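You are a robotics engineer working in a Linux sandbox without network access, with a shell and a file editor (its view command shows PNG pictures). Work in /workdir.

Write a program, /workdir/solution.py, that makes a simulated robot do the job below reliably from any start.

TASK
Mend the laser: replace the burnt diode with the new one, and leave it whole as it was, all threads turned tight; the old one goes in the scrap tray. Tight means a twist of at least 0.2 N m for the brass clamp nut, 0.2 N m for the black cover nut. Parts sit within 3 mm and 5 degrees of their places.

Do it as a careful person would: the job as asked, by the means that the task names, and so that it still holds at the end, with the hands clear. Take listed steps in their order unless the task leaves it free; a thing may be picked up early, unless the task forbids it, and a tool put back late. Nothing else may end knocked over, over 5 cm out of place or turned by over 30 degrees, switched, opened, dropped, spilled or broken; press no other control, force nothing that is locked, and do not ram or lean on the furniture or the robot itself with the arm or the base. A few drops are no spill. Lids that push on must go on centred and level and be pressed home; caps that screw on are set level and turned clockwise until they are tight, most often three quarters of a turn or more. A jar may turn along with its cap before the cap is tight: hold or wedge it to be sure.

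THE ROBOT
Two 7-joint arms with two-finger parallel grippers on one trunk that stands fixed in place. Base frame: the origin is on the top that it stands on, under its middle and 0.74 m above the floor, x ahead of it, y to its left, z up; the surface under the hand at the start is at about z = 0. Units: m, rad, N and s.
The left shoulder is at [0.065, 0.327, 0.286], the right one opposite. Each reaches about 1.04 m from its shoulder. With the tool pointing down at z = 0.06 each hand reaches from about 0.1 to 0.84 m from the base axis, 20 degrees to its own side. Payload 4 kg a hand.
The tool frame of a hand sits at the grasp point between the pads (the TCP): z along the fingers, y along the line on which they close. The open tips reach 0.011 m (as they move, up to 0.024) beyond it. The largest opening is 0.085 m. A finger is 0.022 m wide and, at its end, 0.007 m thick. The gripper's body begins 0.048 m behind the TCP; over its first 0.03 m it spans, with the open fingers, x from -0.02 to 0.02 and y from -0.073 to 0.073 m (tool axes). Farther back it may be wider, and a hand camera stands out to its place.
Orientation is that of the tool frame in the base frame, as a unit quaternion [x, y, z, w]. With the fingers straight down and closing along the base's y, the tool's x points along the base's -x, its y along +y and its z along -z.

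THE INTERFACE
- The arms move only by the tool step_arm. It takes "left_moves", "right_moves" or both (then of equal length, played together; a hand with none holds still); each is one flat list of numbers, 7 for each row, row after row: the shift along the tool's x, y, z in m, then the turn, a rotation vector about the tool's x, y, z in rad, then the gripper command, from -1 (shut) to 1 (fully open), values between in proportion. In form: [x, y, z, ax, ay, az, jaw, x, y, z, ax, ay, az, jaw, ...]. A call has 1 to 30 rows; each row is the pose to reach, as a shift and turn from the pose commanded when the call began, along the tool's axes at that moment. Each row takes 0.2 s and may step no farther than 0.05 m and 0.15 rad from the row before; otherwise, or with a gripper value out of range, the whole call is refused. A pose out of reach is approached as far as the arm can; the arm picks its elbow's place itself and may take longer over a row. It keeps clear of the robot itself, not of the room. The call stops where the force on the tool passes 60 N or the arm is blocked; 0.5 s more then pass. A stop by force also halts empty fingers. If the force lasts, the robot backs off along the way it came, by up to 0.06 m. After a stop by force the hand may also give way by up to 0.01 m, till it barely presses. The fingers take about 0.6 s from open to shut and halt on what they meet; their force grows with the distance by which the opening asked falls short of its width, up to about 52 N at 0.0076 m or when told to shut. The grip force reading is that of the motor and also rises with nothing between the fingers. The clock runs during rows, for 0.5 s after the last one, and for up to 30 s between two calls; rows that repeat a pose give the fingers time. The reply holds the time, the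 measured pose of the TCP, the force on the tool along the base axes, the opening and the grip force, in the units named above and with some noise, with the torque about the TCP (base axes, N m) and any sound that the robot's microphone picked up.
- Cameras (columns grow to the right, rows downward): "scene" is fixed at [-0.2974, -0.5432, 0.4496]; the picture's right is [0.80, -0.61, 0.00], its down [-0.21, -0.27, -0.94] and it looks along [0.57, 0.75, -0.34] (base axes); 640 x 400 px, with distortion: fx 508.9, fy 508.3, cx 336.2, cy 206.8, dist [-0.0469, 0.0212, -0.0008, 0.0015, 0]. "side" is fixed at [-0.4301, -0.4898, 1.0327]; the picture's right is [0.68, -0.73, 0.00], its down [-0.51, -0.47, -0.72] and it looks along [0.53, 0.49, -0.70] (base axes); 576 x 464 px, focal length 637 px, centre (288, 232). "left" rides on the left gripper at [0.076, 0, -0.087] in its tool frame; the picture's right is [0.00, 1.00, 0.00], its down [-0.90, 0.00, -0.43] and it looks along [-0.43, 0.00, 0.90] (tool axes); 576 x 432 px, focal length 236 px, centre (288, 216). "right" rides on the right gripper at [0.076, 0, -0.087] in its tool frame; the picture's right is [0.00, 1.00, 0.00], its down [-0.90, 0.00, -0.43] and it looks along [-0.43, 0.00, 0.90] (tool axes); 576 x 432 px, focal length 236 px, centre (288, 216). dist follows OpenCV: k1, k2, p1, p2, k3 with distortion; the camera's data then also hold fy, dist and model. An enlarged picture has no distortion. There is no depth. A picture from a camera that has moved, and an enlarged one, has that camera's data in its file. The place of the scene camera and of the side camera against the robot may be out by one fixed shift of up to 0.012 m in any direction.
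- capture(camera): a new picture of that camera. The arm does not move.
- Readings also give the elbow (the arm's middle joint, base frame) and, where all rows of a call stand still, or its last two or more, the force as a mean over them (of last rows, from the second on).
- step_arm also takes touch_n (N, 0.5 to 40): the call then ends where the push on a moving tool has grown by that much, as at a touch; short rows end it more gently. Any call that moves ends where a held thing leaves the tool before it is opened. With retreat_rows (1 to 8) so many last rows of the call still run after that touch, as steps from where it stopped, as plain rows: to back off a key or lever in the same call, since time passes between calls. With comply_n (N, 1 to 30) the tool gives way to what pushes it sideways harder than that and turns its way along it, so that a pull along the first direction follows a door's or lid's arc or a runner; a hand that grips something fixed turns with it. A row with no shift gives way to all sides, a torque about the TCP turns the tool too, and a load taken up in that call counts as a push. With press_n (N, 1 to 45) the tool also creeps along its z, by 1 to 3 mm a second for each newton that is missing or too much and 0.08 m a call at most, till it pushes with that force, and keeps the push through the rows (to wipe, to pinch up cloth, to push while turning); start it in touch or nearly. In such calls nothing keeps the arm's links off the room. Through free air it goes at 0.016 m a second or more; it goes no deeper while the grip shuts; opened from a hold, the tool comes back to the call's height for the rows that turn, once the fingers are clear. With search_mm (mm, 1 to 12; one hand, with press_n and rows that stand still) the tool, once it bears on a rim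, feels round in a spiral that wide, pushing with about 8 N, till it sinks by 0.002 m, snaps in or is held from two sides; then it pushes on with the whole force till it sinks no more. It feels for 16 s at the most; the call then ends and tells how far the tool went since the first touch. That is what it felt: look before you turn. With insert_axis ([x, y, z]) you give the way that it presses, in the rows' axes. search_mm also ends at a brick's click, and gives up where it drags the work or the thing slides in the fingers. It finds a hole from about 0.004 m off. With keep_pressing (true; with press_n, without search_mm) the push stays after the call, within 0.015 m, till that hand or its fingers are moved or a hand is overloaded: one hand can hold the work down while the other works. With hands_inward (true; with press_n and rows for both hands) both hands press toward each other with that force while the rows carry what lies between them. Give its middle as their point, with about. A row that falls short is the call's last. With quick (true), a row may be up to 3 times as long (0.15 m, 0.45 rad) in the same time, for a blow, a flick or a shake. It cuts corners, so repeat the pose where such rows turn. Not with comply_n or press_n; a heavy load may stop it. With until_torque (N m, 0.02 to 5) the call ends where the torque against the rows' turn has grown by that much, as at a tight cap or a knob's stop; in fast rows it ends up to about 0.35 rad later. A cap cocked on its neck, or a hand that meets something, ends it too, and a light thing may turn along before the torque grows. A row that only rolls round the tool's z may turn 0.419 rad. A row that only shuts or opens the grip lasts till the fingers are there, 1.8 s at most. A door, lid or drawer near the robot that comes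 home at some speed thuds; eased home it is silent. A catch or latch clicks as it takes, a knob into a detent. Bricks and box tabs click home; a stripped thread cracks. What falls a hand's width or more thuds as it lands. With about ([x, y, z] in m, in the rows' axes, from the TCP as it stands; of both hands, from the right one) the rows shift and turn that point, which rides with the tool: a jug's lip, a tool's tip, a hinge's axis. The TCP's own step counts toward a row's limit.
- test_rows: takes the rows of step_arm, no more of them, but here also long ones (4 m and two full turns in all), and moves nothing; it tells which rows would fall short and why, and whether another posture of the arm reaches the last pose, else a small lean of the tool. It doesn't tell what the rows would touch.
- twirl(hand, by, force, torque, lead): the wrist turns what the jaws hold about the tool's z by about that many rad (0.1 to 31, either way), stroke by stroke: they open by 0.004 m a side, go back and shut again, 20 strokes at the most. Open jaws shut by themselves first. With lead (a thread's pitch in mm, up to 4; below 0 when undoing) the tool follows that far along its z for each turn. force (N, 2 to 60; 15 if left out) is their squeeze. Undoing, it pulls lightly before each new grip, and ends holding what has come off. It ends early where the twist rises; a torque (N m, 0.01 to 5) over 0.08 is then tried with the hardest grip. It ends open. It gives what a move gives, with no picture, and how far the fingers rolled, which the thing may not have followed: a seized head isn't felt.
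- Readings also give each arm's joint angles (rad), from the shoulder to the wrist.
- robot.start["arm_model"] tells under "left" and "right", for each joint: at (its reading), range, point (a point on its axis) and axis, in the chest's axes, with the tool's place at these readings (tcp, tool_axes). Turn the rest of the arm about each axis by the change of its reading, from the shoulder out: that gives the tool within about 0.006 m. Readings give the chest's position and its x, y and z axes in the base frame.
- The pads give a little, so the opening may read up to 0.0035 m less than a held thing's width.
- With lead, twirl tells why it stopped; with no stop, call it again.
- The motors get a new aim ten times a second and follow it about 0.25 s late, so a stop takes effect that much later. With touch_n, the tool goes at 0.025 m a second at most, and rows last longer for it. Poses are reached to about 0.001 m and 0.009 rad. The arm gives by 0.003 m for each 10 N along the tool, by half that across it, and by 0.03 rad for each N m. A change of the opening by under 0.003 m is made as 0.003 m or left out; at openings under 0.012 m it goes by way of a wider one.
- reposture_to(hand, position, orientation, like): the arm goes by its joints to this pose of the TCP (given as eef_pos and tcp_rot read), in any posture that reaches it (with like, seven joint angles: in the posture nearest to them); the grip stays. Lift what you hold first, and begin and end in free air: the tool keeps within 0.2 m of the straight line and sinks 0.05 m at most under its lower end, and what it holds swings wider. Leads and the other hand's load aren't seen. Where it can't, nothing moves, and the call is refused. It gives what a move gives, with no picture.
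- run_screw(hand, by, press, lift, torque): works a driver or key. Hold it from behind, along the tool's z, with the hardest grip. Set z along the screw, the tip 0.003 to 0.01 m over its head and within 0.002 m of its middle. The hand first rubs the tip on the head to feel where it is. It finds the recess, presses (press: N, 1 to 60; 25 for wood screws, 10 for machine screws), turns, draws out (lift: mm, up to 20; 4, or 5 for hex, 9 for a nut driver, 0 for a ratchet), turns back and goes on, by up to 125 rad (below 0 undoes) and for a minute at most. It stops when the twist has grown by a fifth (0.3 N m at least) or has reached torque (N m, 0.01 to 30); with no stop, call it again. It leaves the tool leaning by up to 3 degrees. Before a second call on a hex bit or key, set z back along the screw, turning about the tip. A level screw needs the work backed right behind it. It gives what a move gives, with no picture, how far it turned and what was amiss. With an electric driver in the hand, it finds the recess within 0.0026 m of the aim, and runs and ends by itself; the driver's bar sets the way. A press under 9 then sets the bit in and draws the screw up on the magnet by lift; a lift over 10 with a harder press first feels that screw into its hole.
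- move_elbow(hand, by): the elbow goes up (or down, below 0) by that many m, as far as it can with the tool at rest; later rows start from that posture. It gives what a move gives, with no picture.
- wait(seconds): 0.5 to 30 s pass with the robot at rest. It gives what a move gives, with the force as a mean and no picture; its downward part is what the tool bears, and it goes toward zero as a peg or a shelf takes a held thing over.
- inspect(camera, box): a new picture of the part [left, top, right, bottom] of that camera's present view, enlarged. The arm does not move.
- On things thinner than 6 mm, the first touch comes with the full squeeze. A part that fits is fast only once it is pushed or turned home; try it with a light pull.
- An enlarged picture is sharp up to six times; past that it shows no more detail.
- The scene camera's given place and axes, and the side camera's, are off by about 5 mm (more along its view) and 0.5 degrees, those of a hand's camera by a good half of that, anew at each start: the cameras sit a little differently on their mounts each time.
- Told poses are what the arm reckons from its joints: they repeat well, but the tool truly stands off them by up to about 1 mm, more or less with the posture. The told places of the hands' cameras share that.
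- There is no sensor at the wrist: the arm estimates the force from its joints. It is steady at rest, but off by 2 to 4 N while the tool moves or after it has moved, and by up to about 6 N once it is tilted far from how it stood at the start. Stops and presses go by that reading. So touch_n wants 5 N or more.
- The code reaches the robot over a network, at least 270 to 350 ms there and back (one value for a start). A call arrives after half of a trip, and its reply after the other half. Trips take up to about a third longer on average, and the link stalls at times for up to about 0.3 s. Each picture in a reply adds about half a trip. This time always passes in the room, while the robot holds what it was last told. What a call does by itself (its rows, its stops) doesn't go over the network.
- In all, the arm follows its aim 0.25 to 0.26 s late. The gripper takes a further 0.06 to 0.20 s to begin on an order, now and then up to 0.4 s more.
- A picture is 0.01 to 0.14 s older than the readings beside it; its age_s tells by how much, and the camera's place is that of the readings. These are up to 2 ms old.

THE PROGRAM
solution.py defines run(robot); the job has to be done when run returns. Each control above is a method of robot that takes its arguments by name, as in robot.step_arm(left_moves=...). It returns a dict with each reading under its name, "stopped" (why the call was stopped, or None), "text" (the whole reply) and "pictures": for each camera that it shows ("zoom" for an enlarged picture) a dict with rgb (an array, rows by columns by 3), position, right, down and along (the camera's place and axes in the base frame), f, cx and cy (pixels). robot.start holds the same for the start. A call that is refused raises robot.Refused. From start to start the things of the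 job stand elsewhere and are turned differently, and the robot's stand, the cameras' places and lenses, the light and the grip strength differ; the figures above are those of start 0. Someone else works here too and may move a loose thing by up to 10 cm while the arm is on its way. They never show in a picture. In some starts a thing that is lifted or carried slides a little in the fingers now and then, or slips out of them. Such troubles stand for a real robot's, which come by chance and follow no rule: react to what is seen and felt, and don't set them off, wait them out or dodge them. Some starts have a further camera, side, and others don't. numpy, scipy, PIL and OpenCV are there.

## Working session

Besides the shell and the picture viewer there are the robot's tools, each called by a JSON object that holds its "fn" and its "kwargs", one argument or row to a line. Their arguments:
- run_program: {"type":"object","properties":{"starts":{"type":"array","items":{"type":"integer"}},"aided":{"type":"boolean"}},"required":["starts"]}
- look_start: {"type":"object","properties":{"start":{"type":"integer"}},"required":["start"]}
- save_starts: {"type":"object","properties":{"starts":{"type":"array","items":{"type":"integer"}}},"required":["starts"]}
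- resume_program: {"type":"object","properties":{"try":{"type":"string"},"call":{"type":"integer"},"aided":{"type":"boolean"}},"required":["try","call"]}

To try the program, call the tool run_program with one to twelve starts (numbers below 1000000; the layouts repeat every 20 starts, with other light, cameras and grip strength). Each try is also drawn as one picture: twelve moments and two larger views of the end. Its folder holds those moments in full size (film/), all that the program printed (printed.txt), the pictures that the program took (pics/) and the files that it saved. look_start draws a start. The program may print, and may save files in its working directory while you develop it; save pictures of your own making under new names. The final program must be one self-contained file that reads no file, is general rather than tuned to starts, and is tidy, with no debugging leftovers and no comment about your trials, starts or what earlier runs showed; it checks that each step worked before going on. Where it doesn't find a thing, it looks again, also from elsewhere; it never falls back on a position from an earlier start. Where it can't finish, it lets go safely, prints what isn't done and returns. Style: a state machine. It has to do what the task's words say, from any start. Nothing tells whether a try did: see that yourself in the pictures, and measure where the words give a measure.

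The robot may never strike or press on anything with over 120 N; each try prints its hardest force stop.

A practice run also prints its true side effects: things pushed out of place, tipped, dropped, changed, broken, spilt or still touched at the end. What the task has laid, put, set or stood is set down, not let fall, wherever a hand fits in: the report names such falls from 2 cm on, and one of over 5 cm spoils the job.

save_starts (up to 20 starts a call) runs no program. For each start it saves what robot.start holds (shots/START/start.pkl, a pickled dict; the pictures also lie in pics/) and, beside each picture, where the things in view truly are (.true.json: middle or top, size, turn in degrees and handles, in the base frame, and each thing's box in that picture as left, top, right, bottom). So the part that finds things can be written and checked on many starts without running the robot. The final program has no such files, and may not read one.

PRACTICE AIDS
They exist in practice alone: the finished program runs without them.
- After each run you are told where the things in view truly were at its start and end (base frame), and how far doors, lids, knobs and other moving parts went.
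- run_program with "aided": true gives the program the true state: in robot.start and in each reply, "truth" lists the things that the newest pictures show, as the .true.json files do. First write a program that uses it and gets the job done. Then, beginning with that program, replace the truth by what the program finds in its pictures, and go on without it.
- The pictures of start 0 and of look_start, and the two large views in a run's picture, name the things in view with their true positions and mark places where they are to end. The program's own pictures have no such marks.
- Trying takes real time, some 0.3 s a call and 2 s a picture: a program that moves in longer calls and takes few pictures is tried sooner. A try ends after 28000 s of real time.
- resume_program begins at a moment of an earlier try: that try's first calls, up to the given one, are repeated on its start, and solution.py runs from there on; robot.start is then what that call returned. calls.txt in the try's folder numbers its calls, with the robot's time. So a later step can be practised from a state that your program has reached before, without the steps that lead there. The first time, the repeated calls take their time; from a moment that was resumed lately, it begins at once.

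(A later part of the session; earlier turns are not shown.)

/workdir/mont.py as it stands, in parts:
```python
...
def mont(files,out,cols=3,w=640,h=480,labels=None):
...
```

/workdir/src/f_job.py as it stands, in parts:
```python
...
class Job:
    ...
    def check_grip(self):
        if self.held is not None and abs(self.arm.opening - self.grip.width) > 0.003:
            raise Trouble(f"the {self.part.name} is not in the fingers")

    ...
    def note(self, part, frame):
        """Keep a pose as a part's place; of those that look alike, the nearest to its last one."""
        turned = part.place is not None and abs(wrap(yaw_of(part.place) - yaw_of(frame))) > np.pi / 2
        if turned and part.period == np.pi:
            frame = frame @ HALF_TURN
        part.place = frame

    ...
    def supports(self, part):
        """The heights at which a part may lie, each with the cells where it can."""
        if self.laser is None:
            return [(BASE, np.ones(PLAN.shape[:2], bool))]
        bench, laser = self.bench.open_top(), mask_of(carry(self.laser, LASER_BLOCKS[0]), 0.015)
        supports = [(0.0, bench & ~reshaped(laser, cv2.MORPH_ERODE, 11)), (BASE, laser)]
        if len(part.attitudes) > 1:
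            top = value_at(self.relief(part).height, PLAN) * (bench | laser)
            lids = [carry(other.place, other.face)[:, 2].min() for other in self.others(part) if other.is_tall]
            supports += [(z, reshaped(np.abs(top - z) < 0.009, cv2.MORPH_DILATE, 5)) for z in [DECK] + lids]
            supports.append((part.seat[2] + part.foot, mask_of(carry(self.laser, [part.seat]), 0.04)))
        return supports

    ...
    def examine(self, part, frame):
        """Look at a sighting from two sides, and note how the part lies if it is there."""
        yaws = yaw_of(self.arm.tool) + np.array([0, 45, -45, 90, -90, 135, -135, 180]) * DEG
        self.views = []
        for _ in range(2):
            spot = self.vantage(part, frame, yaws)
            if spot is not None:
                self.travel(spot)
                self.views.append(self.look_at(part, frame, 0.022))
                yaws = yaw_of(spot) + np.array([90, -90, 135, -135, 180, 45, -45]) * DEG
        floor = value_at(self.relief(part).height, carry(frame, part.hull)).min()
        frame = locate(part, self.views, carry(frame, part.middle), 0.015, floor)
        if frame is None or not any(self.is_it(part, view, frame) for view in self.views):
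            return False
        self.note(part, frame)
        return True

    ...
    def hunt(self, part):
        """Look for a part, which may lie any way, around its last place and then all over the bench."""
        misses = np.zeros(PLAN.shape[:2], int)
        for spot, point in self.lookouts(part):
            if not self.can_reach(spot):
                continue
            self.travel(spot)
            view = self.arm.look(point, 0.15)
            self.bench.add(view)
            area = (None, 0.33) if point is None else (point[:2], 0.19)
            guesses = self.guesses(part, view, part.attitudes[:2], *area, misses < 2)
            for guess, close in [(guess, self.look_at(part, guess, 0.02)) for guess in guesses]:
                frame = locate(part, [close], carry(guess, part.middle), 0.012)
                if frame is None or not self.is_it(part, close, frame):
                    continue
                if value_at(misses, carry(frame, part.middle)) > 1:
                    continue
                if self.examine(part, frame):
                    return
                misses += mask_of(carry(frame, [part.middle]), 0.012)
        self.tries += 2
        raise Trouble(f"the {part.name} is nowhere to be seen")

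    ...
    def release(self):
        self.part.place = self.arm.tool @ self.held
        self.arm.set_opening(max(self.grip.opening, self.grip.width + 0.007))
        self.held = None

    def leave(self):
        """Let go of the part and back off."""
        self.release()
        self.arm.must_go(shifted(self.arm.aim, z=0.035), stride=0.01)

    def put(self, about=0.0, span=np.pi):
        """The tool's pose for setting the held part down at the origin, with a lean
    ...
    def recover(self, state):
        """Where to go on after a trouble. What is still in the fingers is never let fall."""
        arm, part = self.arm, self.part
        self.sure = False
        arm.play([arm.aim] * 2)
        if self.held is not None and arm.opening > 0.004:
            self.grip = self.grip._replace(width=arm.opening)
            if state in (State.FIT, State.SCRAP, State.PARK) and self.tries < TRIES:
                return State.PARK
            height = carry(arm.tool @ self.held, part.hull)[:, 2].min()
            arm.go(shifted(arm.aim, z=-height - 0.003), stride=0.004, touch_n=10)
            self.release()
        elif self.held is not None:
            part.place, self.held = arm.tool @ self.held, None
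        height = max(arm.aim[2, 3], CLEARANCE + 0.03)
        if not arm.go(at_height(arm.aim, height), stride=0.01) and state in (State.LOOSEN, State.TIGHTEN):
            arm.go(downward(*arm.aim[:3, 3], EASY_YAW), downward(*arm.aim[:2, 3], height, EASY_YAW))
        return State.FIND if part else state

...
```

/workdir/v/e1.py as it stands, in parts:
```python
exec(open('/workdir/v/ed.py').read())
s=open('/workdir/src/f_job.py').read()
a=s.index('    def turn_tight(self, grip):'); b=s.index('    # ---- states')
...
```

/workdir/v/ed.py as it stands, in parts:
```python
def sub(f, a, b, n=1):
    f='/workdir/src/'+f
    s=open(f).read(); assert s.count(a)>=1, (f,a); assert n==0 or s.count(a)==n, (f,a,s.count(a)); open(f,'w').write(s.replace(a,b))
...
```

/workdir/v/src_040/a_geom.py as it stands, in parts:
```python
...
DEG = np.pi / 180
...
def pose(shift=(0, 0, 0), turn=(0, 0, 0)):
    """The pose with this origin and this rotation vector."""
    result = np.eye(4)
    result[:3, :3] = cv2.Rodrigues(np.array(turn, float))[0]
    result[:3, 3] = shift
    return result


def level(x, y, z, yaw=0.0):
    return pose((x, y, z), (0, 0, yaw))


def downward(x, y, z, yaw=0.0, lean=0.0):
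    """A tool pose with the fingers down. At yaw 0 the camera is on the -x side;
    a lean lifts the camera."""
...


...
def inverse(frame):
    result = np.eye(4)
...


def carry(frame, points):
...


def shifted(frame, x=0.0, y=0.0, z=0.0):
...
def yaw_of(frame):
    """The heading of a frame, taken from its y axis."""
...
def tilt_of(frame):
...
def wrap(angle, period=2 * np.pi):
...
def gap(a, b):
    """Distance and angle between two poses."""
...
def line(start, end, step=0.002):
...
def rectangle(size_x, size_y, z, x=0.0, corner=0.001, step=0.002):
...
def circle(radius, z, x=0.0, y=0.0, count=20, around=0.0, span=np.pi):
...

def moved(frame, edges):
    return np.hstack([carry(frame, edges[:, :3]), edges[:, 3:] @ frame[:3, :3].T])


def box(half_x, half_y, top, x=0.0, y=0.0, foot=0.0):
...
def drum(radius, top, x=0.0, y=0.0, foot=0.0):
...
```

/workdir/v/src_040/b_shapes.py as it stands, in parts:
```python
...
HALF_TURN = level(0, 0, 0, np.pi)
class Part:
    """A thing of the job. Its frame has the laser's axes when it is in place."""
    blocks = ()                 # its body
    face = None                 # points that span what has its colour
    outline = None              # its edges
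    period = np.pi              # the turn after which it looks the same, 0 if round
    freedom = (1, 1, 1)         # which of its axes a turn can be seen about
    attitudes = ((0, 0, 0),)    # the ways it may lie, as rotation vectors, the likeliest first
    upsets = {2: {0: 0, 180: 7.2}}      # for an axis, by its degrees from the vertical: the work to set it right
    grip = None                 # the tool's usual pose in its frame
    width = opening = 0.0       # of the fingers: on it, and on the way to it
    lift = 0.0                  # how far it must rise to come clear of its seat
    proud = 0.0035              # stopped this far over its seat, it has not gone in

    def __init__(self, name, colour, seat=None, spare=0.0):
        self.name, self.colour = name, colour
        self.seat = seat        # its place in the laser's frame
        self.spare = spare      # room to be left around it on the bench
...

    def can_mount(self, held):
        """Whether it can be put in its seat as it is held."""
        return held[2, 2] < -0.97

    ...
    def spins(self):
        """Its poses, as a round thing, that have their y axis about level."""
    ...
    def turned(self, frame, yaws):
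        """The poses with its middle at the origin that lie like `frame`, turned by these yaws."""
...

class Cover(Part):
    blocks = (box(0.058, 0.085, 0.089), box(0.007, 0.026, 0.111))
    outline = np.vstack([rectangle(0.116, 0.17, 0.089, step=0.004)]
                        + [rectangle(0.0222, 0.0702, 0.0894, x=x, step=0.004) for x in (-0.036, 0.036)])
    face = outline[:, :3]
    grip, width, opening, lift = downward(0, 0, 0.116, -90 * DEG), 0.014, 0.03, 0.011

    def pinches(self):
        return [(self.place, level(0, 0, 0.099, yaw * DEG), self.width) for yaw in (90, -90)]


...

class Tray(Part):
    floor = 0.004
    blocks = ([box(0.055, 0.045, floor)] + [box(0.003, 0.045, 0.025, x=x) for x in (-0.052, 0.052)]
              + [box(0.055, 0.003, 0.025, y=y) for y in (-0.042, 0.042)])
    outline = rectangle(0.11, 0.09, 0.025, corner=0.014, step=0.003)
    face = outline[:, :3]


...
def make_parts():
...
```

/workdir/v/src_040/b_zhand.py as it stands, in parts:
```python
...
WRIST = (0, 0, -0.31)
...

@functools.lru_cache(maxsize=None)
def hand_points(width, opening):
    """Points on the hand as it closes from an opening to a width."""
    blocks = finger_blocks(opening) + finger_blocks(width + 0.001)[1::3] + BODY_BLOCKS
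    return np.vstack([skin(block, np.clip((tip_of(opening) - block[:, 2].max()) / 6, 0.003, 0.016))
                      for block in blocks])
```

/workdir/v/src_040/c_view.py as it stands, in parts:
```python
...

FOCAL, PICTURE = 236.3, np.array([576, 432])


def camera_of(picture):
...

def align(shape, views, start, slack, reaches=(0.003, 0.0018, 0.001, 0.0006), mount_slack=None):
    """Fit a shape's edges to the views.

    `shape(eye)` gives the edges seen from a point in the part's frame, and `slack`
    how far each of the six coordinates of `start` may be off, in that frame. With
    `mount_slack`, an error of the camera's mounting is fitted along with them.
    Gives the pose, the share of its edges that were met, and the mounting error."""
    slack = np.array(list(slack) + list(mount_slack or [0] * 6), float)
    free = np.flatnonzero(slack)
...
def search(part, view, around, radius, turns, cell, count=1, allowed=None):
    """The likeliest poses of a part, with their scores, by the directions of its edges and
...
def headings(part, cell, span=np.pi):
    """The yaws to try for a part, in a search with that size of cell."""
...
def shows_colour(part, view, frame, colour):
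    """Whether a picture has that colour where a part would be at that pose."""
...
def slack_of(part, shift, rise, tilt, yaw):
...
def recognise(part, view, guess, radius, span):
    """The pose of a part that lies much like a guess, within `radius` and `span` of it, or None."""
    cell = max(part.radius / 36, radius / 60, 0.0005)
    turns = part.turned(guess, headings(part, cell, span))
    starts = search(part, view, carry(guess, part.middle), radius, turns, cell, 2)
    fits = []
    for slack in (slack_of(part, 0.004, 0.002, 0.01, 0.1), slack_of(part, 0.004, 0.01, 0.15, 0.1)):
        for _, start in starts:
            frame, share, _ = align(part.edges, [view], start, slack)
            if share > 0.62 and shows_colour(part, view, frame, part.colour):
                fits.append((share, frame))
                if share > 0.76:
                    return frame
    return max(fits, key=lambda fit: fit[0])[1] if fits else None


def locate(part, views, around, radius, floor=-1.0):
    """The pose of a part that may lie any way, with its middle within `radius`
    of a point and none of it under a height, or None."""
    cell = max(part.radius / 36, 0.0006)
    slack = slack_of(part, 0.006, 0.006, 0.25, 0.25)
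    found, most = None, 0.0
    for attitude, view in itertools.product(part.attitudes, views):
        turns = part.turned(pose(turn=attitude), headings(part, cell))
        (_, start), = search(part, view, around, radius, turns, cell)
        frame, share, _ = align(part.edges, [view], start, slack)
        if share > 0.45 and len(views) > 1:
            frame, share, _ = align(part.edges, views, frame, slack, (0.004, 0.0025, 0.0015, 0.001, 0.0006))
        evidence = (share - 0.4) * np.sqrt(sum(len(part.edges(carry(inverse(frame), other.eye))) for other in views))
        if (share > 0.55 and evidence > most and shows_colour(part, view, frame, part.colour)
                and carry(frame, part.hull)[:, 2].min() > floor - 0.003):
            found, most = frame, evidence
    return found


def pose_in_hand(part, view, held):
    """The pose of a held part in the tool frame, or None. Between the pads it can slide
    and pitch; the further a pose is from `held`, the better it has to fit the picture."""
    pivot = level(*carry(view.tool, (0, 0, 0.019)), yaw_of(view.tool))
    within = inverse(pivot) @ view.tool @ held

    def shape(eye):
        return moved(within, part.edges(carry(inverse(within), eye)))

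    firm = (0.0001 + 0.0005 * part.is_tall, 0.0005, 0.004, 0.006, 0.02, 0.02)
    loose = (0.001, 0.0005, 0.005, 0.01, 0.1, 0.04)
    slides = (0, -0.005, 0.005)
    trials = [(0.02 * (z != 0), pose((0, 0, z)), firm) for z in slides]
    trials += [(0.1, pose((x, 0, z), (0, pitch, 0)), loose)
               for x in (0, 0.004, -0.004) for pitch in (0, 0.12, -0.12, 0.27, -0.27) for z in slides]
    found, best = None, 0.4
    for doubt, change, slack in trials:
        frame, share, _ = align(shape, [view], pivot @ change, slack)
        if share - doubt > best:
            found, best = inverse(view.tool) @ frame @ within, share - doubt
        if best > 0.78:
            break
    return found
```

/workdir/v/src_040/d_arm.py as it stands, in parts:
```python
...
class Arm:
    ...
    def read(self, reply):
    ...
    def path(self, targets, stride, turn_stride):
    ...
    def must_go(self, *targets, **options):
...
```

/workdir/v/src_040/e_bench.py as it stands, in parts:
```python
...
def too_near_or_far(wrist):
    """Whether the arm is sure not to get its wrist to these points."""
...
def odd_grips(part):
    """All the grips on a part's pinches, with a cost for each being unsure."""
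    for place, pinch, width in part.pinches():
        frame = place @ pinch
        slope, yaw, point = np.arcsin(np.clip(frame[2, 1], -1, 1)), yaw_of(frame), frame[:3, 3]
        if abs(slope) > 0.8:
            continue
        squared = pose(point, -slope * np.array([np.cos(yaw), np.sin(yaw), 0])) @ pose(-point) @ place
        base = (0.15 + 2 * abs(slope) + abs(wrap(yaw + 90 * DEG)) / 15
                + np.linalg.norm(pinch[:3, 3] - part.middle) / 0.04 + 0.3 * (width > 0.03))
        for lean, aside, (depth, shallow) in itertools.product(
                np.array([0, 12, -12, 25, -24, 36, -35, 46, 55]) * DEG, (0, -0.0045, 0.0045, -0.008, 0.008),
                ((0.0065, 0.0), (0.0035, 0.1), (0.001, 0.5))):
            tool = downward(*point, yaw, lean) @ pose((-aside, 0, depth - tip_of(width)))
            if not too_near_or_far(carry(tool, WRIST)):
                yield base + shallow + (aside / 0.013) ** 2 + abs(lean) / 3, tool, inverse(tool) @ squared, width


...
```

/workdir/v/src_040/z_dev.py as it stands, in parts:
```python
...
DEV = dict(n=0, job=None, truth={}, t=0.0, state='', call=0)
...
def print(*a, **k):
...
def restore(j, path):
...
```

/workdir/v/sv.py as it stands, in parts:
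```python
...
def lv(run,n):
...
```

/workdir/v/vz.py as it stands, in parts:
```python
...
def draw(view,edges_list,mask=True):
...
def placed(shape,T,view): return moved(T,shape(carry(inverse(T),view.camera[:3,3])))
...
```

View /workdir/v/a.jpg

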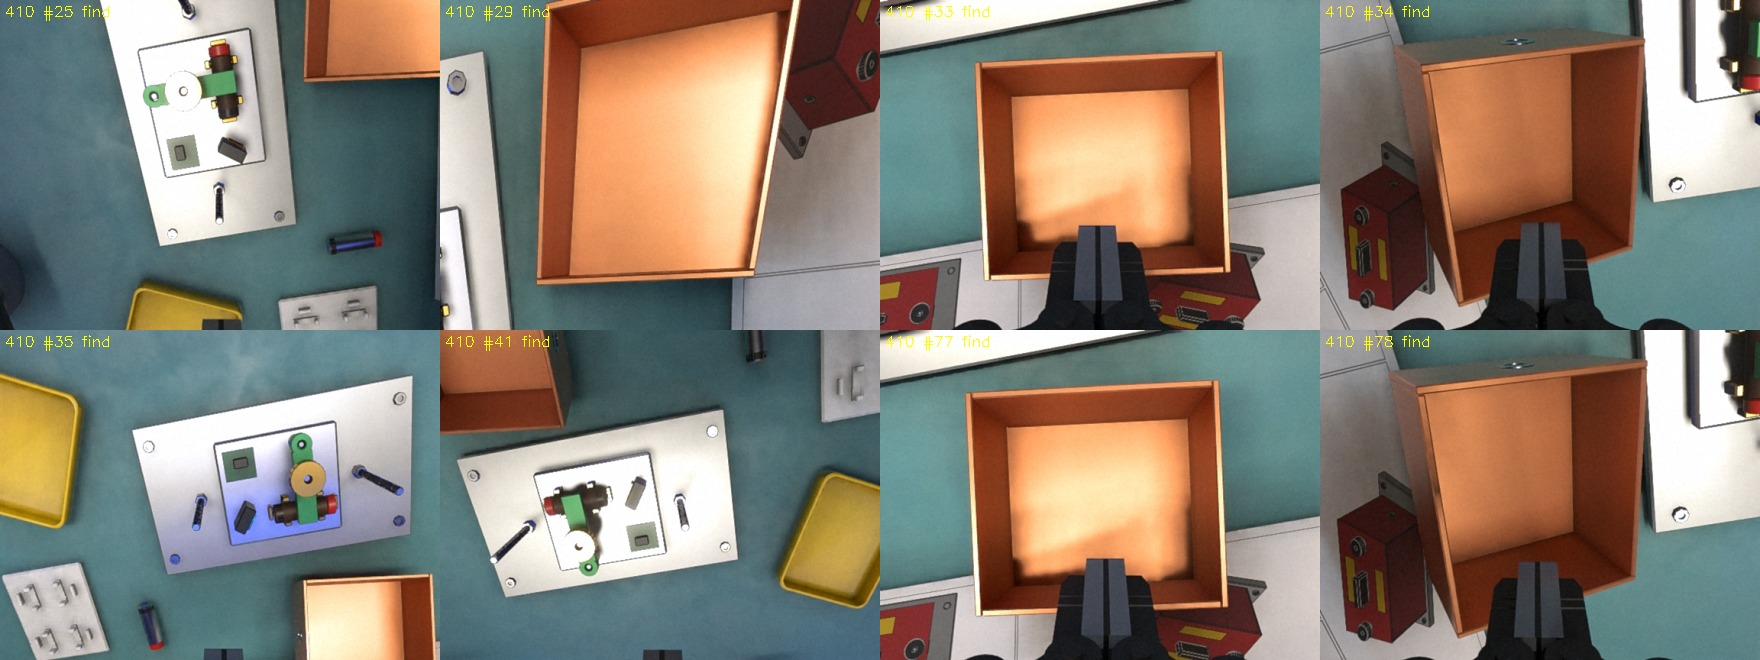

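```bash
cd /workdir; cp -r src v/src_041; cat v/vz.py; cat > v/e2.py <<'E'
exec(open('/workdir/v/ed.py').read())
s=open('/workdir/src/b_shapes.py').read()
a=s.index('class Cover(Part):'); b=s.index('class Tray(Part):')
s=s[:a]+'''class Hood(Part):
    """A box without a floor, with a handle on its top."""
    wall = 0.0025
    attitudes = [(0, 0, 0)] + [np.multiply(axis, tilt * DEG) for tilt in (90, 156, 25, 55)
                               for axis in ((1, 0, 0), (-1, 0, 0), (0, 1, 0), (0, -1, 0))]
    likely = 9
    upsets = {2: {0: 0, 40: 1.6, 55: 3.4, 90: 2.5, 108: 3, 116: 5.6, 180: 5}}

    def edges(self, eye):
        size = self.blocks[0].max(axis=0)
        if eye[2] > size[2] + 0.4 * np.linalg.norm(eye[:2]):
            return self.outline
        outer, inner = cage(*size), cage(*size - self.wall)
        beyond = outer[:, :3] + 0.005 * (eye - outer[:, :3])
        rim = inner[:, :2] + (eye[:2] - inner[:, :2]) * inner[:, 2:3] / (inner[:, 2:3] - min(eye[2], -1e-6))
        return np.vstack([outer[(np.abs(beyond) > size).any(axis=1) | (beyond[:, 2] < 0)],
                          inner[(np.abs(rim) < size[:2] - 2 * self.wall).all(axis=1)]])

    def rim_pinches(self):
        return [(self.place, level(0, 0, 0.01, yaw) @ pose((0, half - self.wall / 2, 0), (0, 0, way)), self.wall)
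                for yaw, half in zip(np.arange(4) * 90 * DEG, self.half[[1, 0, 1, 0]]) for way in (0, np.pi)]

    def blocks_hand(self, points):
        size = self.blocks[0].max(axis=0) + 0.001
        within = points[(np.abs(points) < size).all(axis=1) & (points[:, 2] > 0)]
        return ((within[:, 2] > 0.025) | (np.abs(within[:, :2]).min(axis=1) > 0.035)).any()


class Cover(Hood):
    blocks = (box(0.058, 0.085, 0.089), box(0.007, 0.026, 0.111, foot=0.089))
    outline = np.vstack([rectangle(0.116, 0.17, 0.089, step=0.004)]
                        + [rectangle(0.0222, 0.0702, 0.0894, x=x, step=0.004) for x in (-0.036, 0.036)])
    face = outline[:, :3]
    grip, width, opening, lift = downward(0, 0, 0.116, -90 * DEG), 0.014, 0.03, 0.011

    def pinches(self):
        return [(self.place, level(0, 0, 0.101, yaw * DEG), width)
                for yaw, width in ((90, self.width), (-90, self.width), (0, 0.052), (180, 0.052))] + self.rim_pinches()


class Shield(Hood):
    blocks = (box(0.0485, 0.0545, 0.065), drum(0.01, 0.083, foot=0.065))
    outline = np.vstack([rectangle(0.0963, 0.1082, 0.065, step=0.003), circle(0.009, 0.083, count=16)])
    face = outline[:-16, :3]
    grip, width, opening, lift = downward(0, 0, 0.0905, -105 * DEG), 0.0196, 0.032, 0.009

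    def pinches(self):
        return [(self.place, inverse(self.place) @ spin @ level(0, 0, 0.075), self.width)
                for spin in self.spins()] + self.rim_pinches()


'''+s[b:]
open('/workdir/src/b_shapes.py','w').write(s)
sub('b_shapes.py','''the likeliest first
''','''the likeliest first
    likely = 2                  # so many of them are tried in a wide picture
''')
sub('b_shapes.py','''    def can_mount(self, held):
        """Whether it can be put''','''    def blocks_hand(self, points):
        """Whether its own body is in the way of these points of the hand, in its frame."""
        return False

    def can_mount(self, held):
        """Whether it can be put''')
sub('a_geom.py','''def moved(frame, edges):''','''@functools.lru_cache(maxsize=None)
def cage(half_x, half_y, top):
    """The twelve edges of a box."""
    return np.vstack([rectangle(2 * half_x, 2 * half_y, z, step=0.004) for z in (0, top)] + [
        line((x, y, 0.001), (x, y, top - 0.001), 0.004) for x in (-half_x, half_x) for y in (-half_y, half_y)])


def moved(frame, edges):''')
sub('e_bench.py','''            if not too_near_or_far(carry(tool, WRIST)):
''','''            if not (too_near_or_far(carry(tool, WRIST))
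                    or part.is_tall and part.blocks_hand(carry(inverse(place) @ tool, hand_points(width, width + 0.009)))):
''')
sub('f_job.py','''        turned = part.place is not None and abs(wrap(yaw_of(part.place) - yaw_of(frame))) > np.pi / 2
        if turned and part.period == np.pi:
            frame = frame @ HALF_TURN
''','''        if part.place is not None and part.period == np.pi:
            frame = min(frame, frame @ HALF_TURN, key=lambda option: gap(option, part.place)[1])
''')
sub('f_job.py','        if len(part.attitudes) > 1:\n','        if part.seat and not part.is_tall:\n')
sub('f_job.py','part.attitudes[:2]','part.attitudes[:part.likely]')
sub('f_job.py','locate(part, self.views, carry(frame, part.middle), 0.015, floor)','locate(part, self.views, carry(frame, part.middle), max(0.015, part.radius / 3), floor)')
sub('f_job.py','locate(part, [close], carry(guess, part.middle), 0.012)','locate(part, [close], carry(guess, part.middle), 0.03 if part.is_tall else 0.012)')
sub('f_job.py','abs(self.arm.opening - self.grip.width) > 0.003:','abs(self.arm.opening - self.grip.width) > min(0.003, 0.7 * self.grip.width):')
sub('f_job.py','arm.opening > 0.004:','arm.opening > min(0.004, 0.3 * self.grip.width):')
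sub('f_job.py','''        self.release()
        self.arm.must_go(shifted(self.arm.aim, z=0.035), stride=0.01)
''','''        self.release()
        back = self.arm.aim @ pose((0, 0, -0.035)) if self.part.is_tall else shifted(self.arm.aim, z=0.035)
        self.arm.must_go(back, stride=0.01)
''')
E
python3 v/e2.py; ./build.sh dev
cat > v/t30.py <<'E'
import sys; sys.argv=['x']+sys.argv[1:]
exec(open('/workdir/v/sv.py').read())
import time
P=make_parts(); p=P['shield']; run='041_start410'
ims=[];labs=[]
for ns,around in (((29,),(0.386,0.159,0.0415)),((33,34),(0.388,0.173,0.044)),((77,78),(0.389,0.179,0.04)),((36,),(0.380,0.180,0.0415)),((55,),(0.389,0.144,0.0415)),((27,),(0.2637,0.1166,0.055)),((42,),(0.273,0.063,0.055))):
    vs=[lv(run,n)[0] for n in ns]; t=time.time()
    f=locate(p,vs,np.array(around),0.03 if len(vs)==1 else 0.018)
    print(ns,None if f is None else (carry(f,p.middle).round(4),tilt_of(f)/DEG,carry(f,p.hull)[:,2].min().round(4),align(p.edges,vs,f,slack_of(p,.002,.002,.05,.05))[1]),round(time.time()-t,1))
    for v in vs: ims.append(draw(v,[] if f is None else [placed(p.edges,f,v)],mask=False)); labs.append(str(ns))
mont(ims,'/workdir/v/a.jpg',3,520,390,labs)
E
python3 v/t30.py
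```

```text
import sys,pickle,json,glob,os
for f in sorted(glob.glob('/workdir/src/[a-y]_*.py')): exec(compile(open(f).read(),f,'exec'))
sys.path.insert(0,'/workdir')
from mont import mont
np.set_printoptions(precision=4,suppress=True,linewidth=160)
def tool_of(p,q):
    T=np.eye(4); T[:3,:3]=Rotation.from_quat(q).as_matrix(); T[:3,3]=p; return T
def draw(view,edges_list,mask=True):
    im=cv2.cvtColor(view.rgb.astype(np.uint8),cv2.COLOR_RGB2BGR).copy()
    if mask:
        cs,_=cv2.findContours(view.clear,cv2.RETR_LIST,cv2.CHAIN_APPROX_SIMPLE); cv2.drawContours(im,cs,-1,(255,0,255),1)
    for e in edges_list:
        for u in view.project(e[:,:3]):
            if np.abs(u).max()<3000: cv2.circle(im,(int(u[0]*16),int(u[1]*16)),18,(0,255,0),-1,cv2.LINE_AA,4)
    return im
def placed(shape,T,view): return moved(T,shape(carry(inverse(T),view.camera[:3,3])))
CAM=np.eye(4); CAM[:3]=np.array([[0,-0.90283,-0.43,0.0762],[1,0,0,0],[0,-0.43,0.90283,-0.0867]])
def load(png,w=0.085,mount=np.eye(4)):
    d=json.load(open(png[:-4]+'.json')); d['rgb']=cv2.cvtColor(cv2.imread(png),cv2.COLOR_BGR2RGB)
    C=np.eye(4); C[:3]=np.column_stack([d[k] for k in("right","down","along","position")])
    return View(d,w,mount)
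def rect(view,T,half=(0.06,0.06),cell=0.0002,grid=0.01):
    xs=np.arange(half[0],-half[0],-cell); ys=np.arange(half[1],-half[1],-cell)
    P=np.stack(np.broadcast_arrays(xs[:,None],ys[None],0.),-1)
    im=cv2.cvtColor(view.plan(carry(T,P),cell)[0].astype(np.uint8),cv2.COLOR_RGB2BGR)
    for g in np.arange(-0.2,0.2,grid):
        for h in np.arange(-0.2,0.2,grid):
            cv2.circle(im,(round((half[1]-h)/cell),round((half[0]-g)/cell)),3 if abs(g)+abs(h)<1e-6 else 1,(255,0,255),-1)
    return im
def mkview(d,w,mount=np.eye(4)):
    C=np.eye(4); C[:3]=np.column_stack([d[k] for k in("right","down","along","position")])
    return View(d,w,mount)
1977 solution.py
(29,) (array([0.4025, 0.1731, 0.0389]), np.float64(154.92650537257532), np.float64(-0.0035), 0.89552241563797) 1.9
(33, 34) (array([0.4018, 0.1736, 0.0415]), np.float64(154.92274587797016), np.float64(-0.0006), 0.5872631669044495) 3.6
(77, 78) (array([0.4016, 0.1738, 0.0417]), np.float64(154.93613074635564), np.float64(-0.0005), 0.5820977687835693) 3.5
(36,) (array([0.3986, 0.1605, 0.0422]), np.float64(25.22012387914943), np.float64(-0.0192), 0.6565499901771545) 1.8
(55,) (array([0.4022, 0.1751, 0.0409]), np.float64(154.949053951098), np.float64(-0.0011), 0.897229790687561) 1.8
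(27,) (array([0.263 , 0.1179, 0.0546]), np.float64(1.0752025184101044), np.float64(0.012), 0.6150928139686584) 1.7
(42,) (array([0.2731, 0.063 , 0.0543]), np.float64(0.3166421431571984), np.float64(0.0125), 0.7196083068847656) 1.8
```

View /workdir/v/a.jpg

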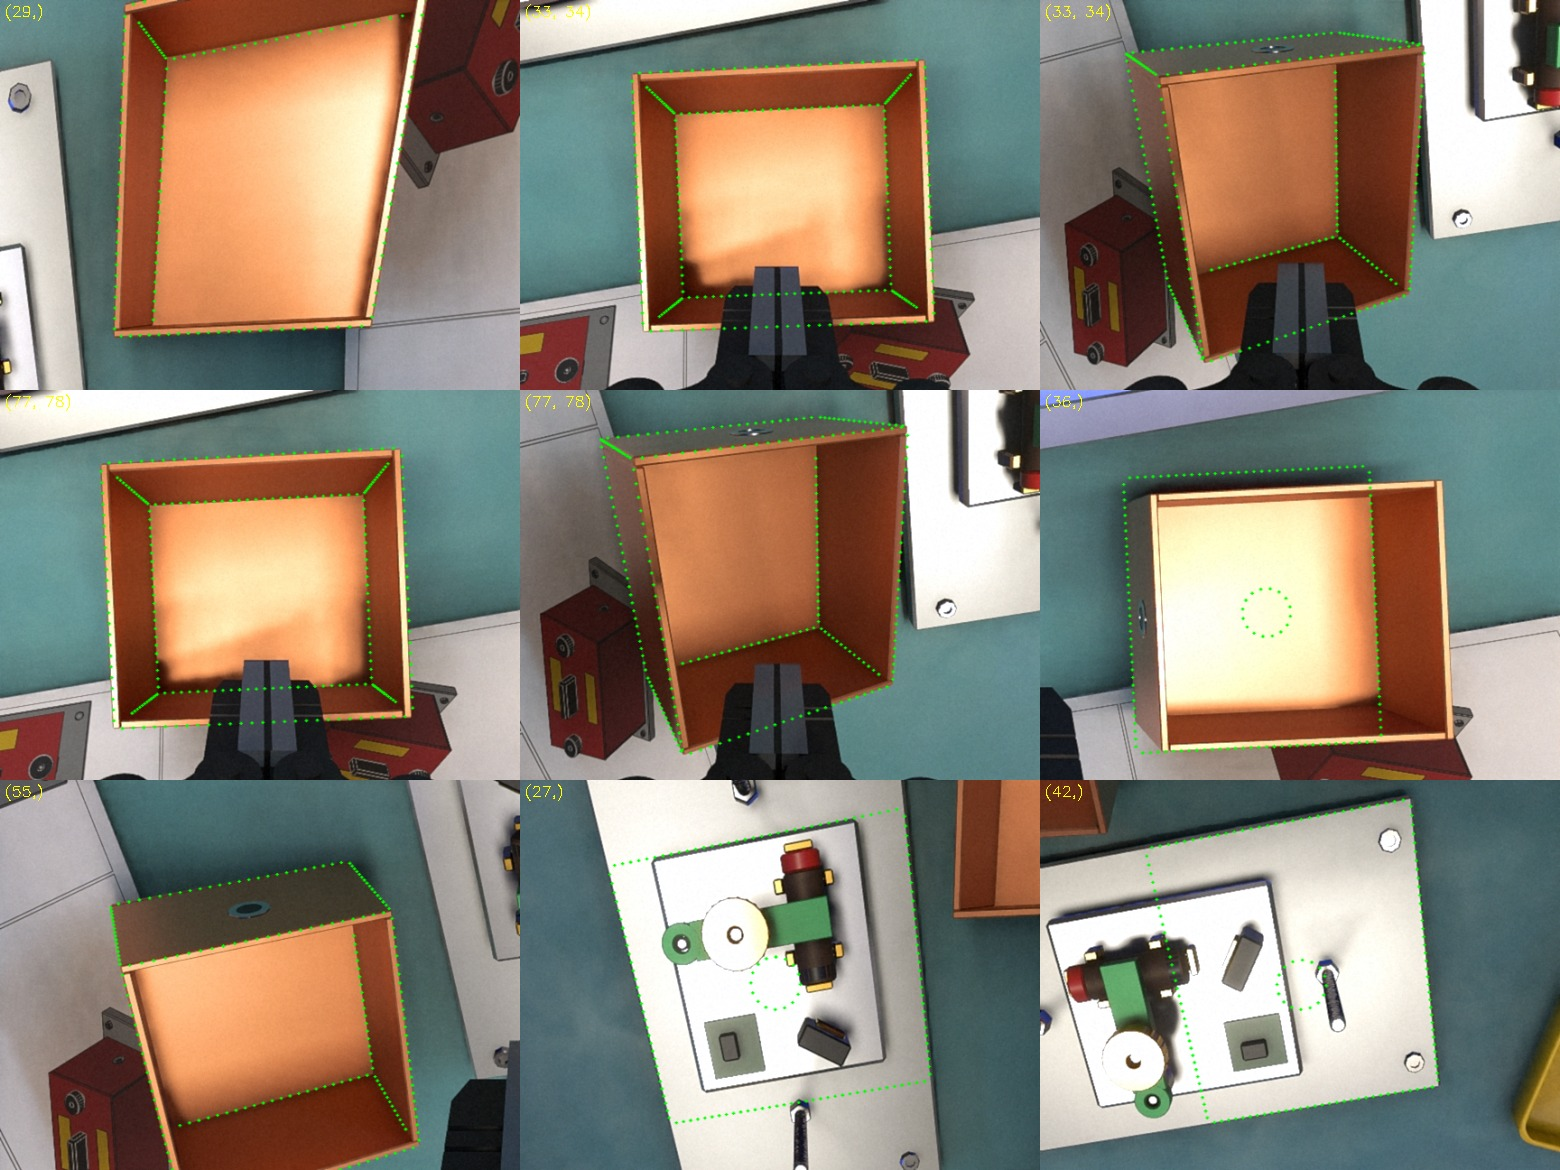

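```bash
cd /workdir; cat > v/t31.py <<'E'
import sys; sys.argv=['x']+sys.argv[1:]
exec(open('/workdir/v/sv.py').read())
P=make_parts(); p=P['shield']; run='041_start410'
vs=[lv(run,n)[0] for n in (33,34,55,29)]
f=locate(p,vs[:2],np.array((0.388,0.173,0.044)),0.018)
res=[]
for a in (0.0475,0.048,0.0485):
  for top in (0.064,0.065,0.066):
    for wall in (0.002,0.0025,0.003):
        p.blocks=(box(a,a+0.006,top),p.blocks[1]); p.wall=wall
        g,sh,_=align(p.edges,vs,f,slack_of(p,.002,.002,.05,.05)); g2,sh2,_=align(p.edges,vs[:2],f,slack_of(p,.002,.002,.05,.05))
        res.append((round(sh,2),round(sh2,2),a,top,wall,g))
res.sort(key=lambda r:-r[0])
for r in res[:8]: print(r[:5],carry(r[5],p.middle))
_,_,a,top,wall,g=res[0]; p.blocks=(box(a,a+0.006,top),p.blocks[1]); p.wall=wall
ims=[draw(v,[placed(p.edges,g,v)],mask=False) for v in vs[:2]]
mont(ims,'/workdir/v/a.jpg',2,900,675,['',''])
E
python3 v/t31.py
```

```text
(0.72, 0.65, 0.048, 0.064, 0.0025) [0.4014 0.1732 0.0427]
(0.71, 0.61, 0.048, 0.064, 0.002) [0.4014 0.1731 0.0432]
(0.71, 0.6, 0.048, 0.065, 0.0025) [0.4012 0.1734 0.0429]
(0.68, 0.61, 0.048, 0.064, 0.003) [0.4013 0.1734 0.0424]
(0.68, 0.58, 0.048, 0.066, 0.002) [0.4014 0.1733 0.0426]
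(0.67, 0.64, 0.048, 0.065, 0.002) [0.4015 0.1737 0.0427]
(0.64, 0.56, 0.048, 0.066, 0.0025) [0.401  0.1733 0.0436]
(0.62, 0.59, 0.048, 0.065, 0.003) [0.401  0.1733 0.0433]
```

View /workdir/v/a.jpg

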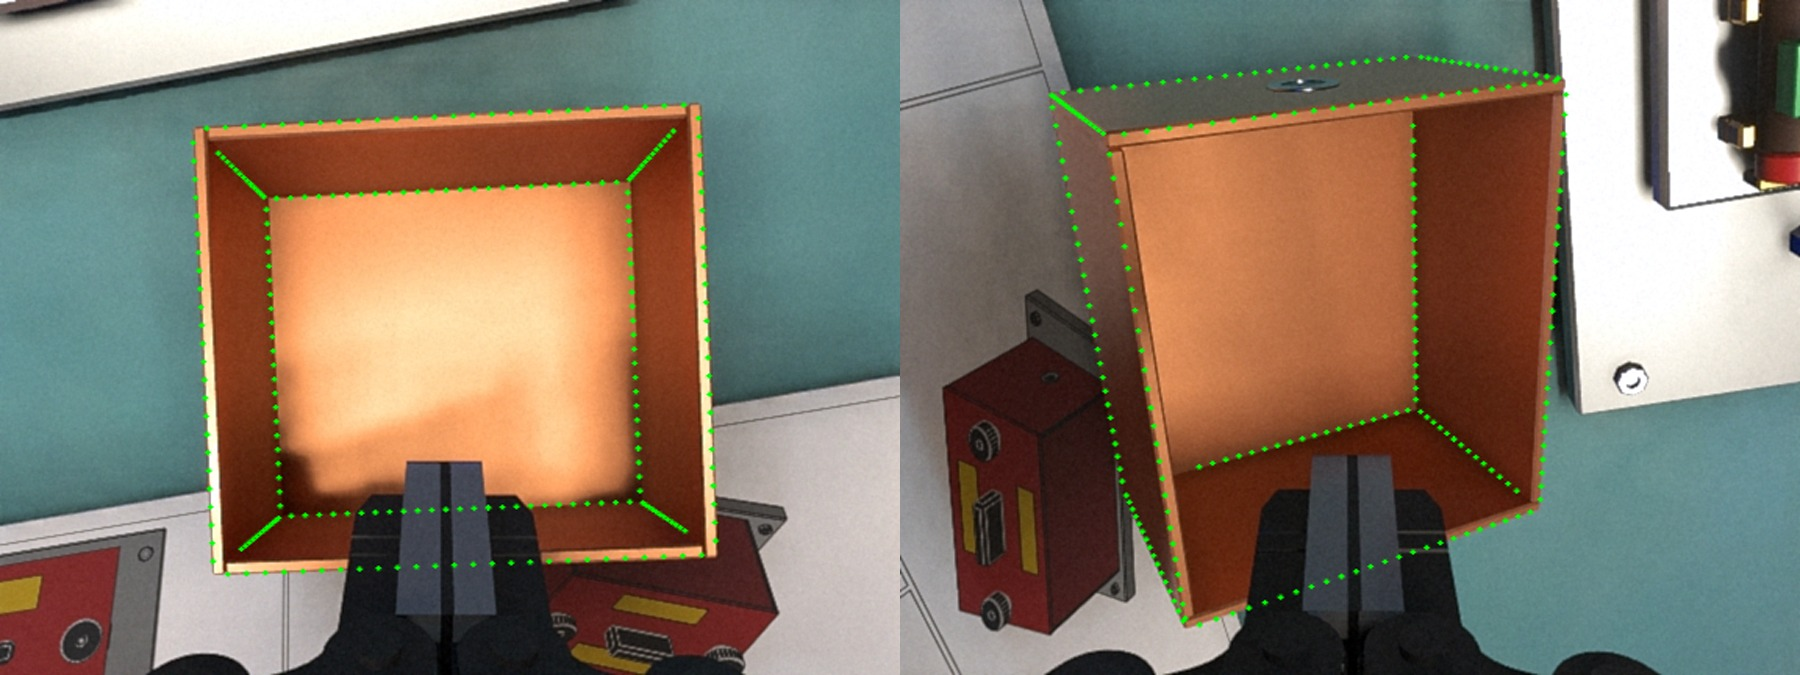

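```bash
cd /workdir; cat > v/e3.py <<'E'
exec(open('/workdir/v/ed.py').read())
sub('b_shapes.py','box(0.0485, 0.0545, 0.065)','box(0.048, 0.054, 0.0645)')
sub('b_shapes.py','wall = 0.0025','wall = 0.002')
sub('c_view.py','''    slack = slack_of(part, 0.006, 0.006, 0.25, 0.25)
''','''    slack = slack_of(part, 0.006, 0.006, 0.25, 0.25)
    reaches = np.array([0.004, 0.0025, 0.0015, 0.001, 0.0006]) * (1 + 0.6 * part.is_tall)
''')
sub('c_view.py','''        frame, share, _ = align(part.edges, [view], start, slack)
        if share > 0.45 and len(views) > 1:
            frame, share, _ = align(part.edges, views, frame, slack, (0.004, 0.0025, 0.0015, 0.001, 0.0006))
''','''        frame, share, _ = align(part.edges, [view], start, slack, *[reaches] * int(part.is_tall))
        if share > 0.45 and len(views) > 1:
            frame, share, _ = align(part.edges, views, frame, slack, reaches)
''')
E
python3 v/e3.py; nproc; cat > v/t32.py <<'E'
import sys; args=sys.argv[1:]; sys.argv=['x']
exec(open('/workdir/v/sv.py').read())
from multiprocessing import Pool
cv2.setNumThreads(1)
P=make_parts()
jobs=[]
for r in sorted(sum((glob.glob(f'/workdir/runs/{a}') for a in args[1:]),[])):
    if not os.path.exists(r+'/log.txt'): continue
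    for l in open(r+'/log.txt'):
        m=re.search(r'locate#\[([\d, ]+)\] (heat shield|red cover) (?:None|.*mid) \[([^\]]*)\]',l)
        if m:
            ns=[int(x) for x in m.group(1).split(',')]
            if len(ns)==int(args[0]): jobs.append((os.path.basename(r),ns,m.group(2),np.array(m.group(3).split(),float)/1000,'None' not in l))
def work(j):
    run,ns,name,around,old=j; p=P['shield' if 'shield' in name else 'cover']
    L=[lv(run,n) for n in ns]; vs=[x[0] for x in L]
    f=locate(p,vs,around,0.03 if len(vs)==1 else max(0.015,p.radius/3),-1 if len(vs)==1 else 0)
    tr=[t for x in L for t in x[1]['truth'] if name.split()[-1] in t['name'] and 'nut' not in t['name']]
    tr=tr[0] if tr else None
    d0=np.linalg.norm(around-tr['centre']) if tr else 9
    if f is None: return f"{'MISS' if d0<0.035 else 'none'} {run} {ns} old {old} d0 {d0:.3f}"
    d=np.linalg.norm(carry(f,p.middle)-tr['centre']) if tr else 9
    sh=align(p.edges,vs,f,slack_of(p,.002,.002,.05,.05),(0.001,))[1]
    ok=tr and d<0.012 and abs(tilt_of(f)/DEG-tr['tilt'])<8
    return f"{'good' if ok else 'FALSE'} {run} {ns} old {old} d0 {d0:.3f} d {d:.4f} tilt {tilt_of(f)/DEG:.0f} low {carry(f,p.hull)[:,2].min():.3f} share {sh:.2f}"
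with Pool(os.cpu_count()) as pool: R=pool.map(work,jobs[:400])
import collections; print(collections.Counter(r.split()[0] for r in R))
for r in R:
    if r[:4]!='none': print(r)
E
time OMP_NUM_THREADS=1 python3 v/t32.py 2 '041*' '039*' '038*' | cut -c1-150
```

```text
2
Counter({'none': 37, 'good': 18, 'FALSE': 6, 'MISS': 2})
good 038_start21 [67, 68] old True d0 0.000 d 0.0003 tilt 0 low 0.000 share 0.99
MISS 039_start409 [63, 64] old False d0 0.020
MISS 039_start409 [65, 66] old False d0 0.035
good 039_start409 [74, 75] old True d0 0.001 d 0.0006 tilt 1 low 0.028 share 0.98
good 041_start410 [33, 34] old False d0 0.013 d 0.0008 tilt 155 low 0.001 share 0.76
good 041_start410 [77, 78] old False d0 0.013 d 0.0010 tilt 155 low 0.001 share 0.85
good 041_start410 [145, 146] old False d0 0.013 d 0.0004 tilt 155 low 0.000 share 0.83
FALSE 041_start410 [159, 160] old False d0 0.146 d 0.1498 tilt 85 low 0.005 share 0.57
good 041_start410 [195, 196] old False d0 0.009 d 0.0003 tilt 155 low 0.001 share 0.88
good 041_start410 [197, 198] old False d0 0.008 d 0.0003 tilt 155 low 0.000 share 0.75
FALSE 041_start410 [211, 212] old False d0 0.123 d 0.1183 tilt 87 low 0.003 share 0.61
FALSE 041_start410 [221, 222] old False d0 0.016 d 0.0345 tilt 86 low 0.004 share 0.58
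good 041_start410 [253, 254] old False d0 0.013 d 0.0004 tilt 155 low 0.001 share 0.86
good 041_start410 [293, 294] old False d0 0.015 d 0.0005 tilt 155 low 0.000 share 0.78
good 041_start410 [303, 304] old False d0 0.008 d 0.0004 tilt 155 low 0.001 share 0.89
FALSE 041_start410 [305, 306] old False d0 0.117 d 0.1348 tilt 0 low 0.013 share 0.54
good 041_start410 [365, 366] old False d0 0.014 d 0.0006 tilt 155 low 0.000 share 0.83
good 041_start410 [411, 412] old False d0 0.008 d 0.0006 tilt 155 low 0.000 share 0.86
good 041_start410 [415, 416] old False d0 0.009 d 0.0004 tilt 155 low 0.000 share 0.81
good 041_start410 [425, 426] old False d0 0.011 d 0.0002 tilt 155 low 0.000 share 0.76
FALSE 041_start410 [433, 434] old False d0 0.122 d 0.1350 tilt 85 low 0.008 share 0.62
good 041_start410 [475, 476] old False d0 0.014 d 0.0003 tilt 155 low 0.000 share 0.82
good 041_start410 [525, 526] old False d0 0.008 d 0.0006 tilt 155 low 0.001 share 0.92
good 041_start410 [535, 536] old False d0 0.013 d 0.0004 tilt 155 low 0.000 share 0.80
FALSE 041_start410 [543, 544] old False d0 0.123 d 0.1182 tilt 87 low 0.004 share 0.61
good 041_start422 [79, 80] old True d0 0.002 d 0.0021 tilt 1 low -0.001 share 0.99
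real	2m24.032s
user	4m33.310s
sys	0m1.329s
```

```bash
cd /workdir; cat > v/e4.py <<'E'
exec(open('/workdir/v/ed.py').read())
s=open('/workdir/src/c_view.py').read()
a=s.index('def locate('); b=s.index('def pose_in_hand(')
s=s[:a]+'''def locate(part, views, around, floor=-1.0):
    """The pose of a part that may lie any way, with its middle near a point
    and none of it under a height, or None."""
    cell, radius = max(part.radius / 36, 0.0006), max(part.radius / 2, 0.014)
    slack = slack_of(part, 0.006, 0.006, 0.25, 0.25)
    reaches, least = (1.6 * REACHES, 0.68) if part.is_tall else (REACHES, 0.55)
    found, most = None, 0.0
    for attitude, view in itertools.product(part.attitudes, views):
        turns = part.turned(pose(turn=attitude), headings(part, cell))
        (_, start), = search(part, view, around, radius, turns, cell)
        frame, share, _ = align(part.edges, [view], start, slack, reaches)
        if share > 0.45 and len(views) > 1:
            frame, share, _ = align(part.edges, views, frame, slack, [*1.4 * reaches[:2], *reaches[1:]])
        evidence = (share - 0.4) * np.sqrt(sum(len(part.edges(carry(inverse(frame), other.eye))) for other in views))
        if (share > least and evidence > most and shows_colour(part, view, frame, part.colour)
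                and carry(frame, part.hull)[:, 2].min() > floor - 0.003):
            found, most = frame, evidence
    return found


'''+s[b:]
open('/workdir/src/c_view.py','w').write(s)
sub('c_view.py','reaches=(0.003, 0.0018, 0.001, 0.0006)','reaches=REACHES')
sub('c_view.py','''np.array([576, 432])
''','''np.array([576, 432])
REACHES = np.array([0.003, 0.0018, 0.001, 0.0006])      # how far from the model an edge is sought, pass by pass
''')
sub('f_job.py','carry(frame, part.middle), max(0.015, part.radius / 3), floor)','carry(frame, part.middle), floor)')
sub('f_job.py','carry(guess, part.middle), 0.03 if part.is_tall else 0.012)','carry(guess, part.middle))')
E
python3 v/e4.py; ./build.sh dev; ls runs/041_start410/states | head -50 | tr '\n' ' '; grep -n "^24[5-8]\b" runs/041_start410/calls.txt; head -3 runs/041_start410/calls.txt
cat > devcfg.py <<'E'
restore(j, '/workdir/runs/041_start410/states/0247find.pkl'); j.arm.gains=np.ones(3,np.float32)
DEV['stop_at']='next'
E
```

```text
1979 solution.py
0000clear.pkl 0005calibrate.pkl 0020survey.pkl 0026find.pkl 0026next.pkl 0029grasp.pkl 0038loosen.pkl 0104lift.pkl 0105park.pkl 0118check.pkl 0119find.pkl 0119next.pkl 0122grasp.pkl 0131loosen.pkl 0184lift.pkl 0185park.pkl 0199check.pkl 0200find.pkl 0200next.pkl 0204grasp.pkl 0213lift.pkl 0214park.pkl 0228check.pkl 0229find.pkl 0229next.pkl 0232grasp.pkl 0242lift.pkl 0243park.pkl 0247find.pkl 0451find.pkl 0643find.pkl 0834find.pkl 1041find.pkl 245:245 470.4 s step_arm
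246:246 471.7 s step_arm
247:247 472.7 s step_arm
248:248 473.1 s test_rows
1 3.9 s step_arm
2 4.9 s step_arm
3 20.2 s reposture_to
```

```bash
cd /workdir; cat > devcfg.py <<'E'
restore(j, '/workdir/runs/041_start410/states/0247find.pkl')
DEV['stop_at']='next'
E
```

```text
(no output)
```

{"fn": "resume_program", "kwargs": {
  "try": "041_start410",
  "call": 247,
  "aided": true
}}

```text
start 410: the program ran to its end; ended at 1311 s after 443 calls; force stops 0; side effects: none; picture: runs/042_start410/film.png
truly, at the start (base frame, m): diode middle [0.378, -0.024, 0.008], turned -179.0 degrees; red laser cover middle [0.26, 0.12, 0.07], turned -90.0 degrees; black cover nut middle [0.26, 0.188, 0.11], turned -90.0 degrees; black cover nut middle [0.26, 0.052, 0.11], turned -90.0 degrees; scrap tray top [0.195, -0.09, 0.004], turned -26.0 degrees; laser leaflet middle [0.536, 0.112, 0.133], turned -87.0 degrees; diode keeper middle [0.35, -0.115, 0.01], turned -90.0 degrees; scrap tray middle [0.195, -0.09, 0.013], turned 154.0 degrees
truly, at the end (base frame, m): diode middle [0.378, -0.024, 0.008], turned -179.0 degrees; green clamp bar middle [0.252, 0.136, 0.054], turned -90.0 degrees; copper heat shield middle [0.184, -0.419, 0.049], turned 0.0 degrees; red laser cover middle [0.325, -0.379, 0.056], turned -90.0 degrees; brass clamp nut middle [0.249, 0.136, 0.066], turned -90.0 degrees; black cover nut middle [0.445, -0.3, 0.008], turned -45.0 degrees; black cover nut middle [0.394, -0.252, 0.008], turned -45.0 degrees; burnt diode middle [0.278, 0.136, 0.042], turned -90.0 degrees; scrap tray top [0.195, -0.09, 0.004], turned -26.0 degrees
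grasp: the heat shield is not in the fingers
grasp: the heat shield is not in the fingers
grasp: the heat shield is not in the fingers
grasp: the heat shield is not in the fingers
grasp: the heat shield is not in the fingers
grasp: the heat shield is not in the fingers
grasp: the heat shield is not in the fingers
grasp: the heat shield is not in the fingers
grasp: the heat shield is not in the fingers
grasp: the heat shield is not in the fingers
grasp: the heat shield is not in the fingers
grasp: the heat shield is not in the fingers
grasp: stopped in row 3 (right hand): the force on the tool changed by as much as was asked; the commanded pose now lies on the row's line, as far along as the tool got
grasp: the heat shield is not in the fingers
not done: take off the heat shield
not done: take off the brass clamp nut
not done: take off the clamp bar
not done: scrap the burnt diode
not done: put on the new diode
not done: put on the clamp bar
not done: put on the brass clamp nut
not done: put on the heat shield
not done: put on the red cover
not done: put on the black cover nut
not done: put on the black cover nut
time 1310.8 calls 443 pics 131 cpu 153
```

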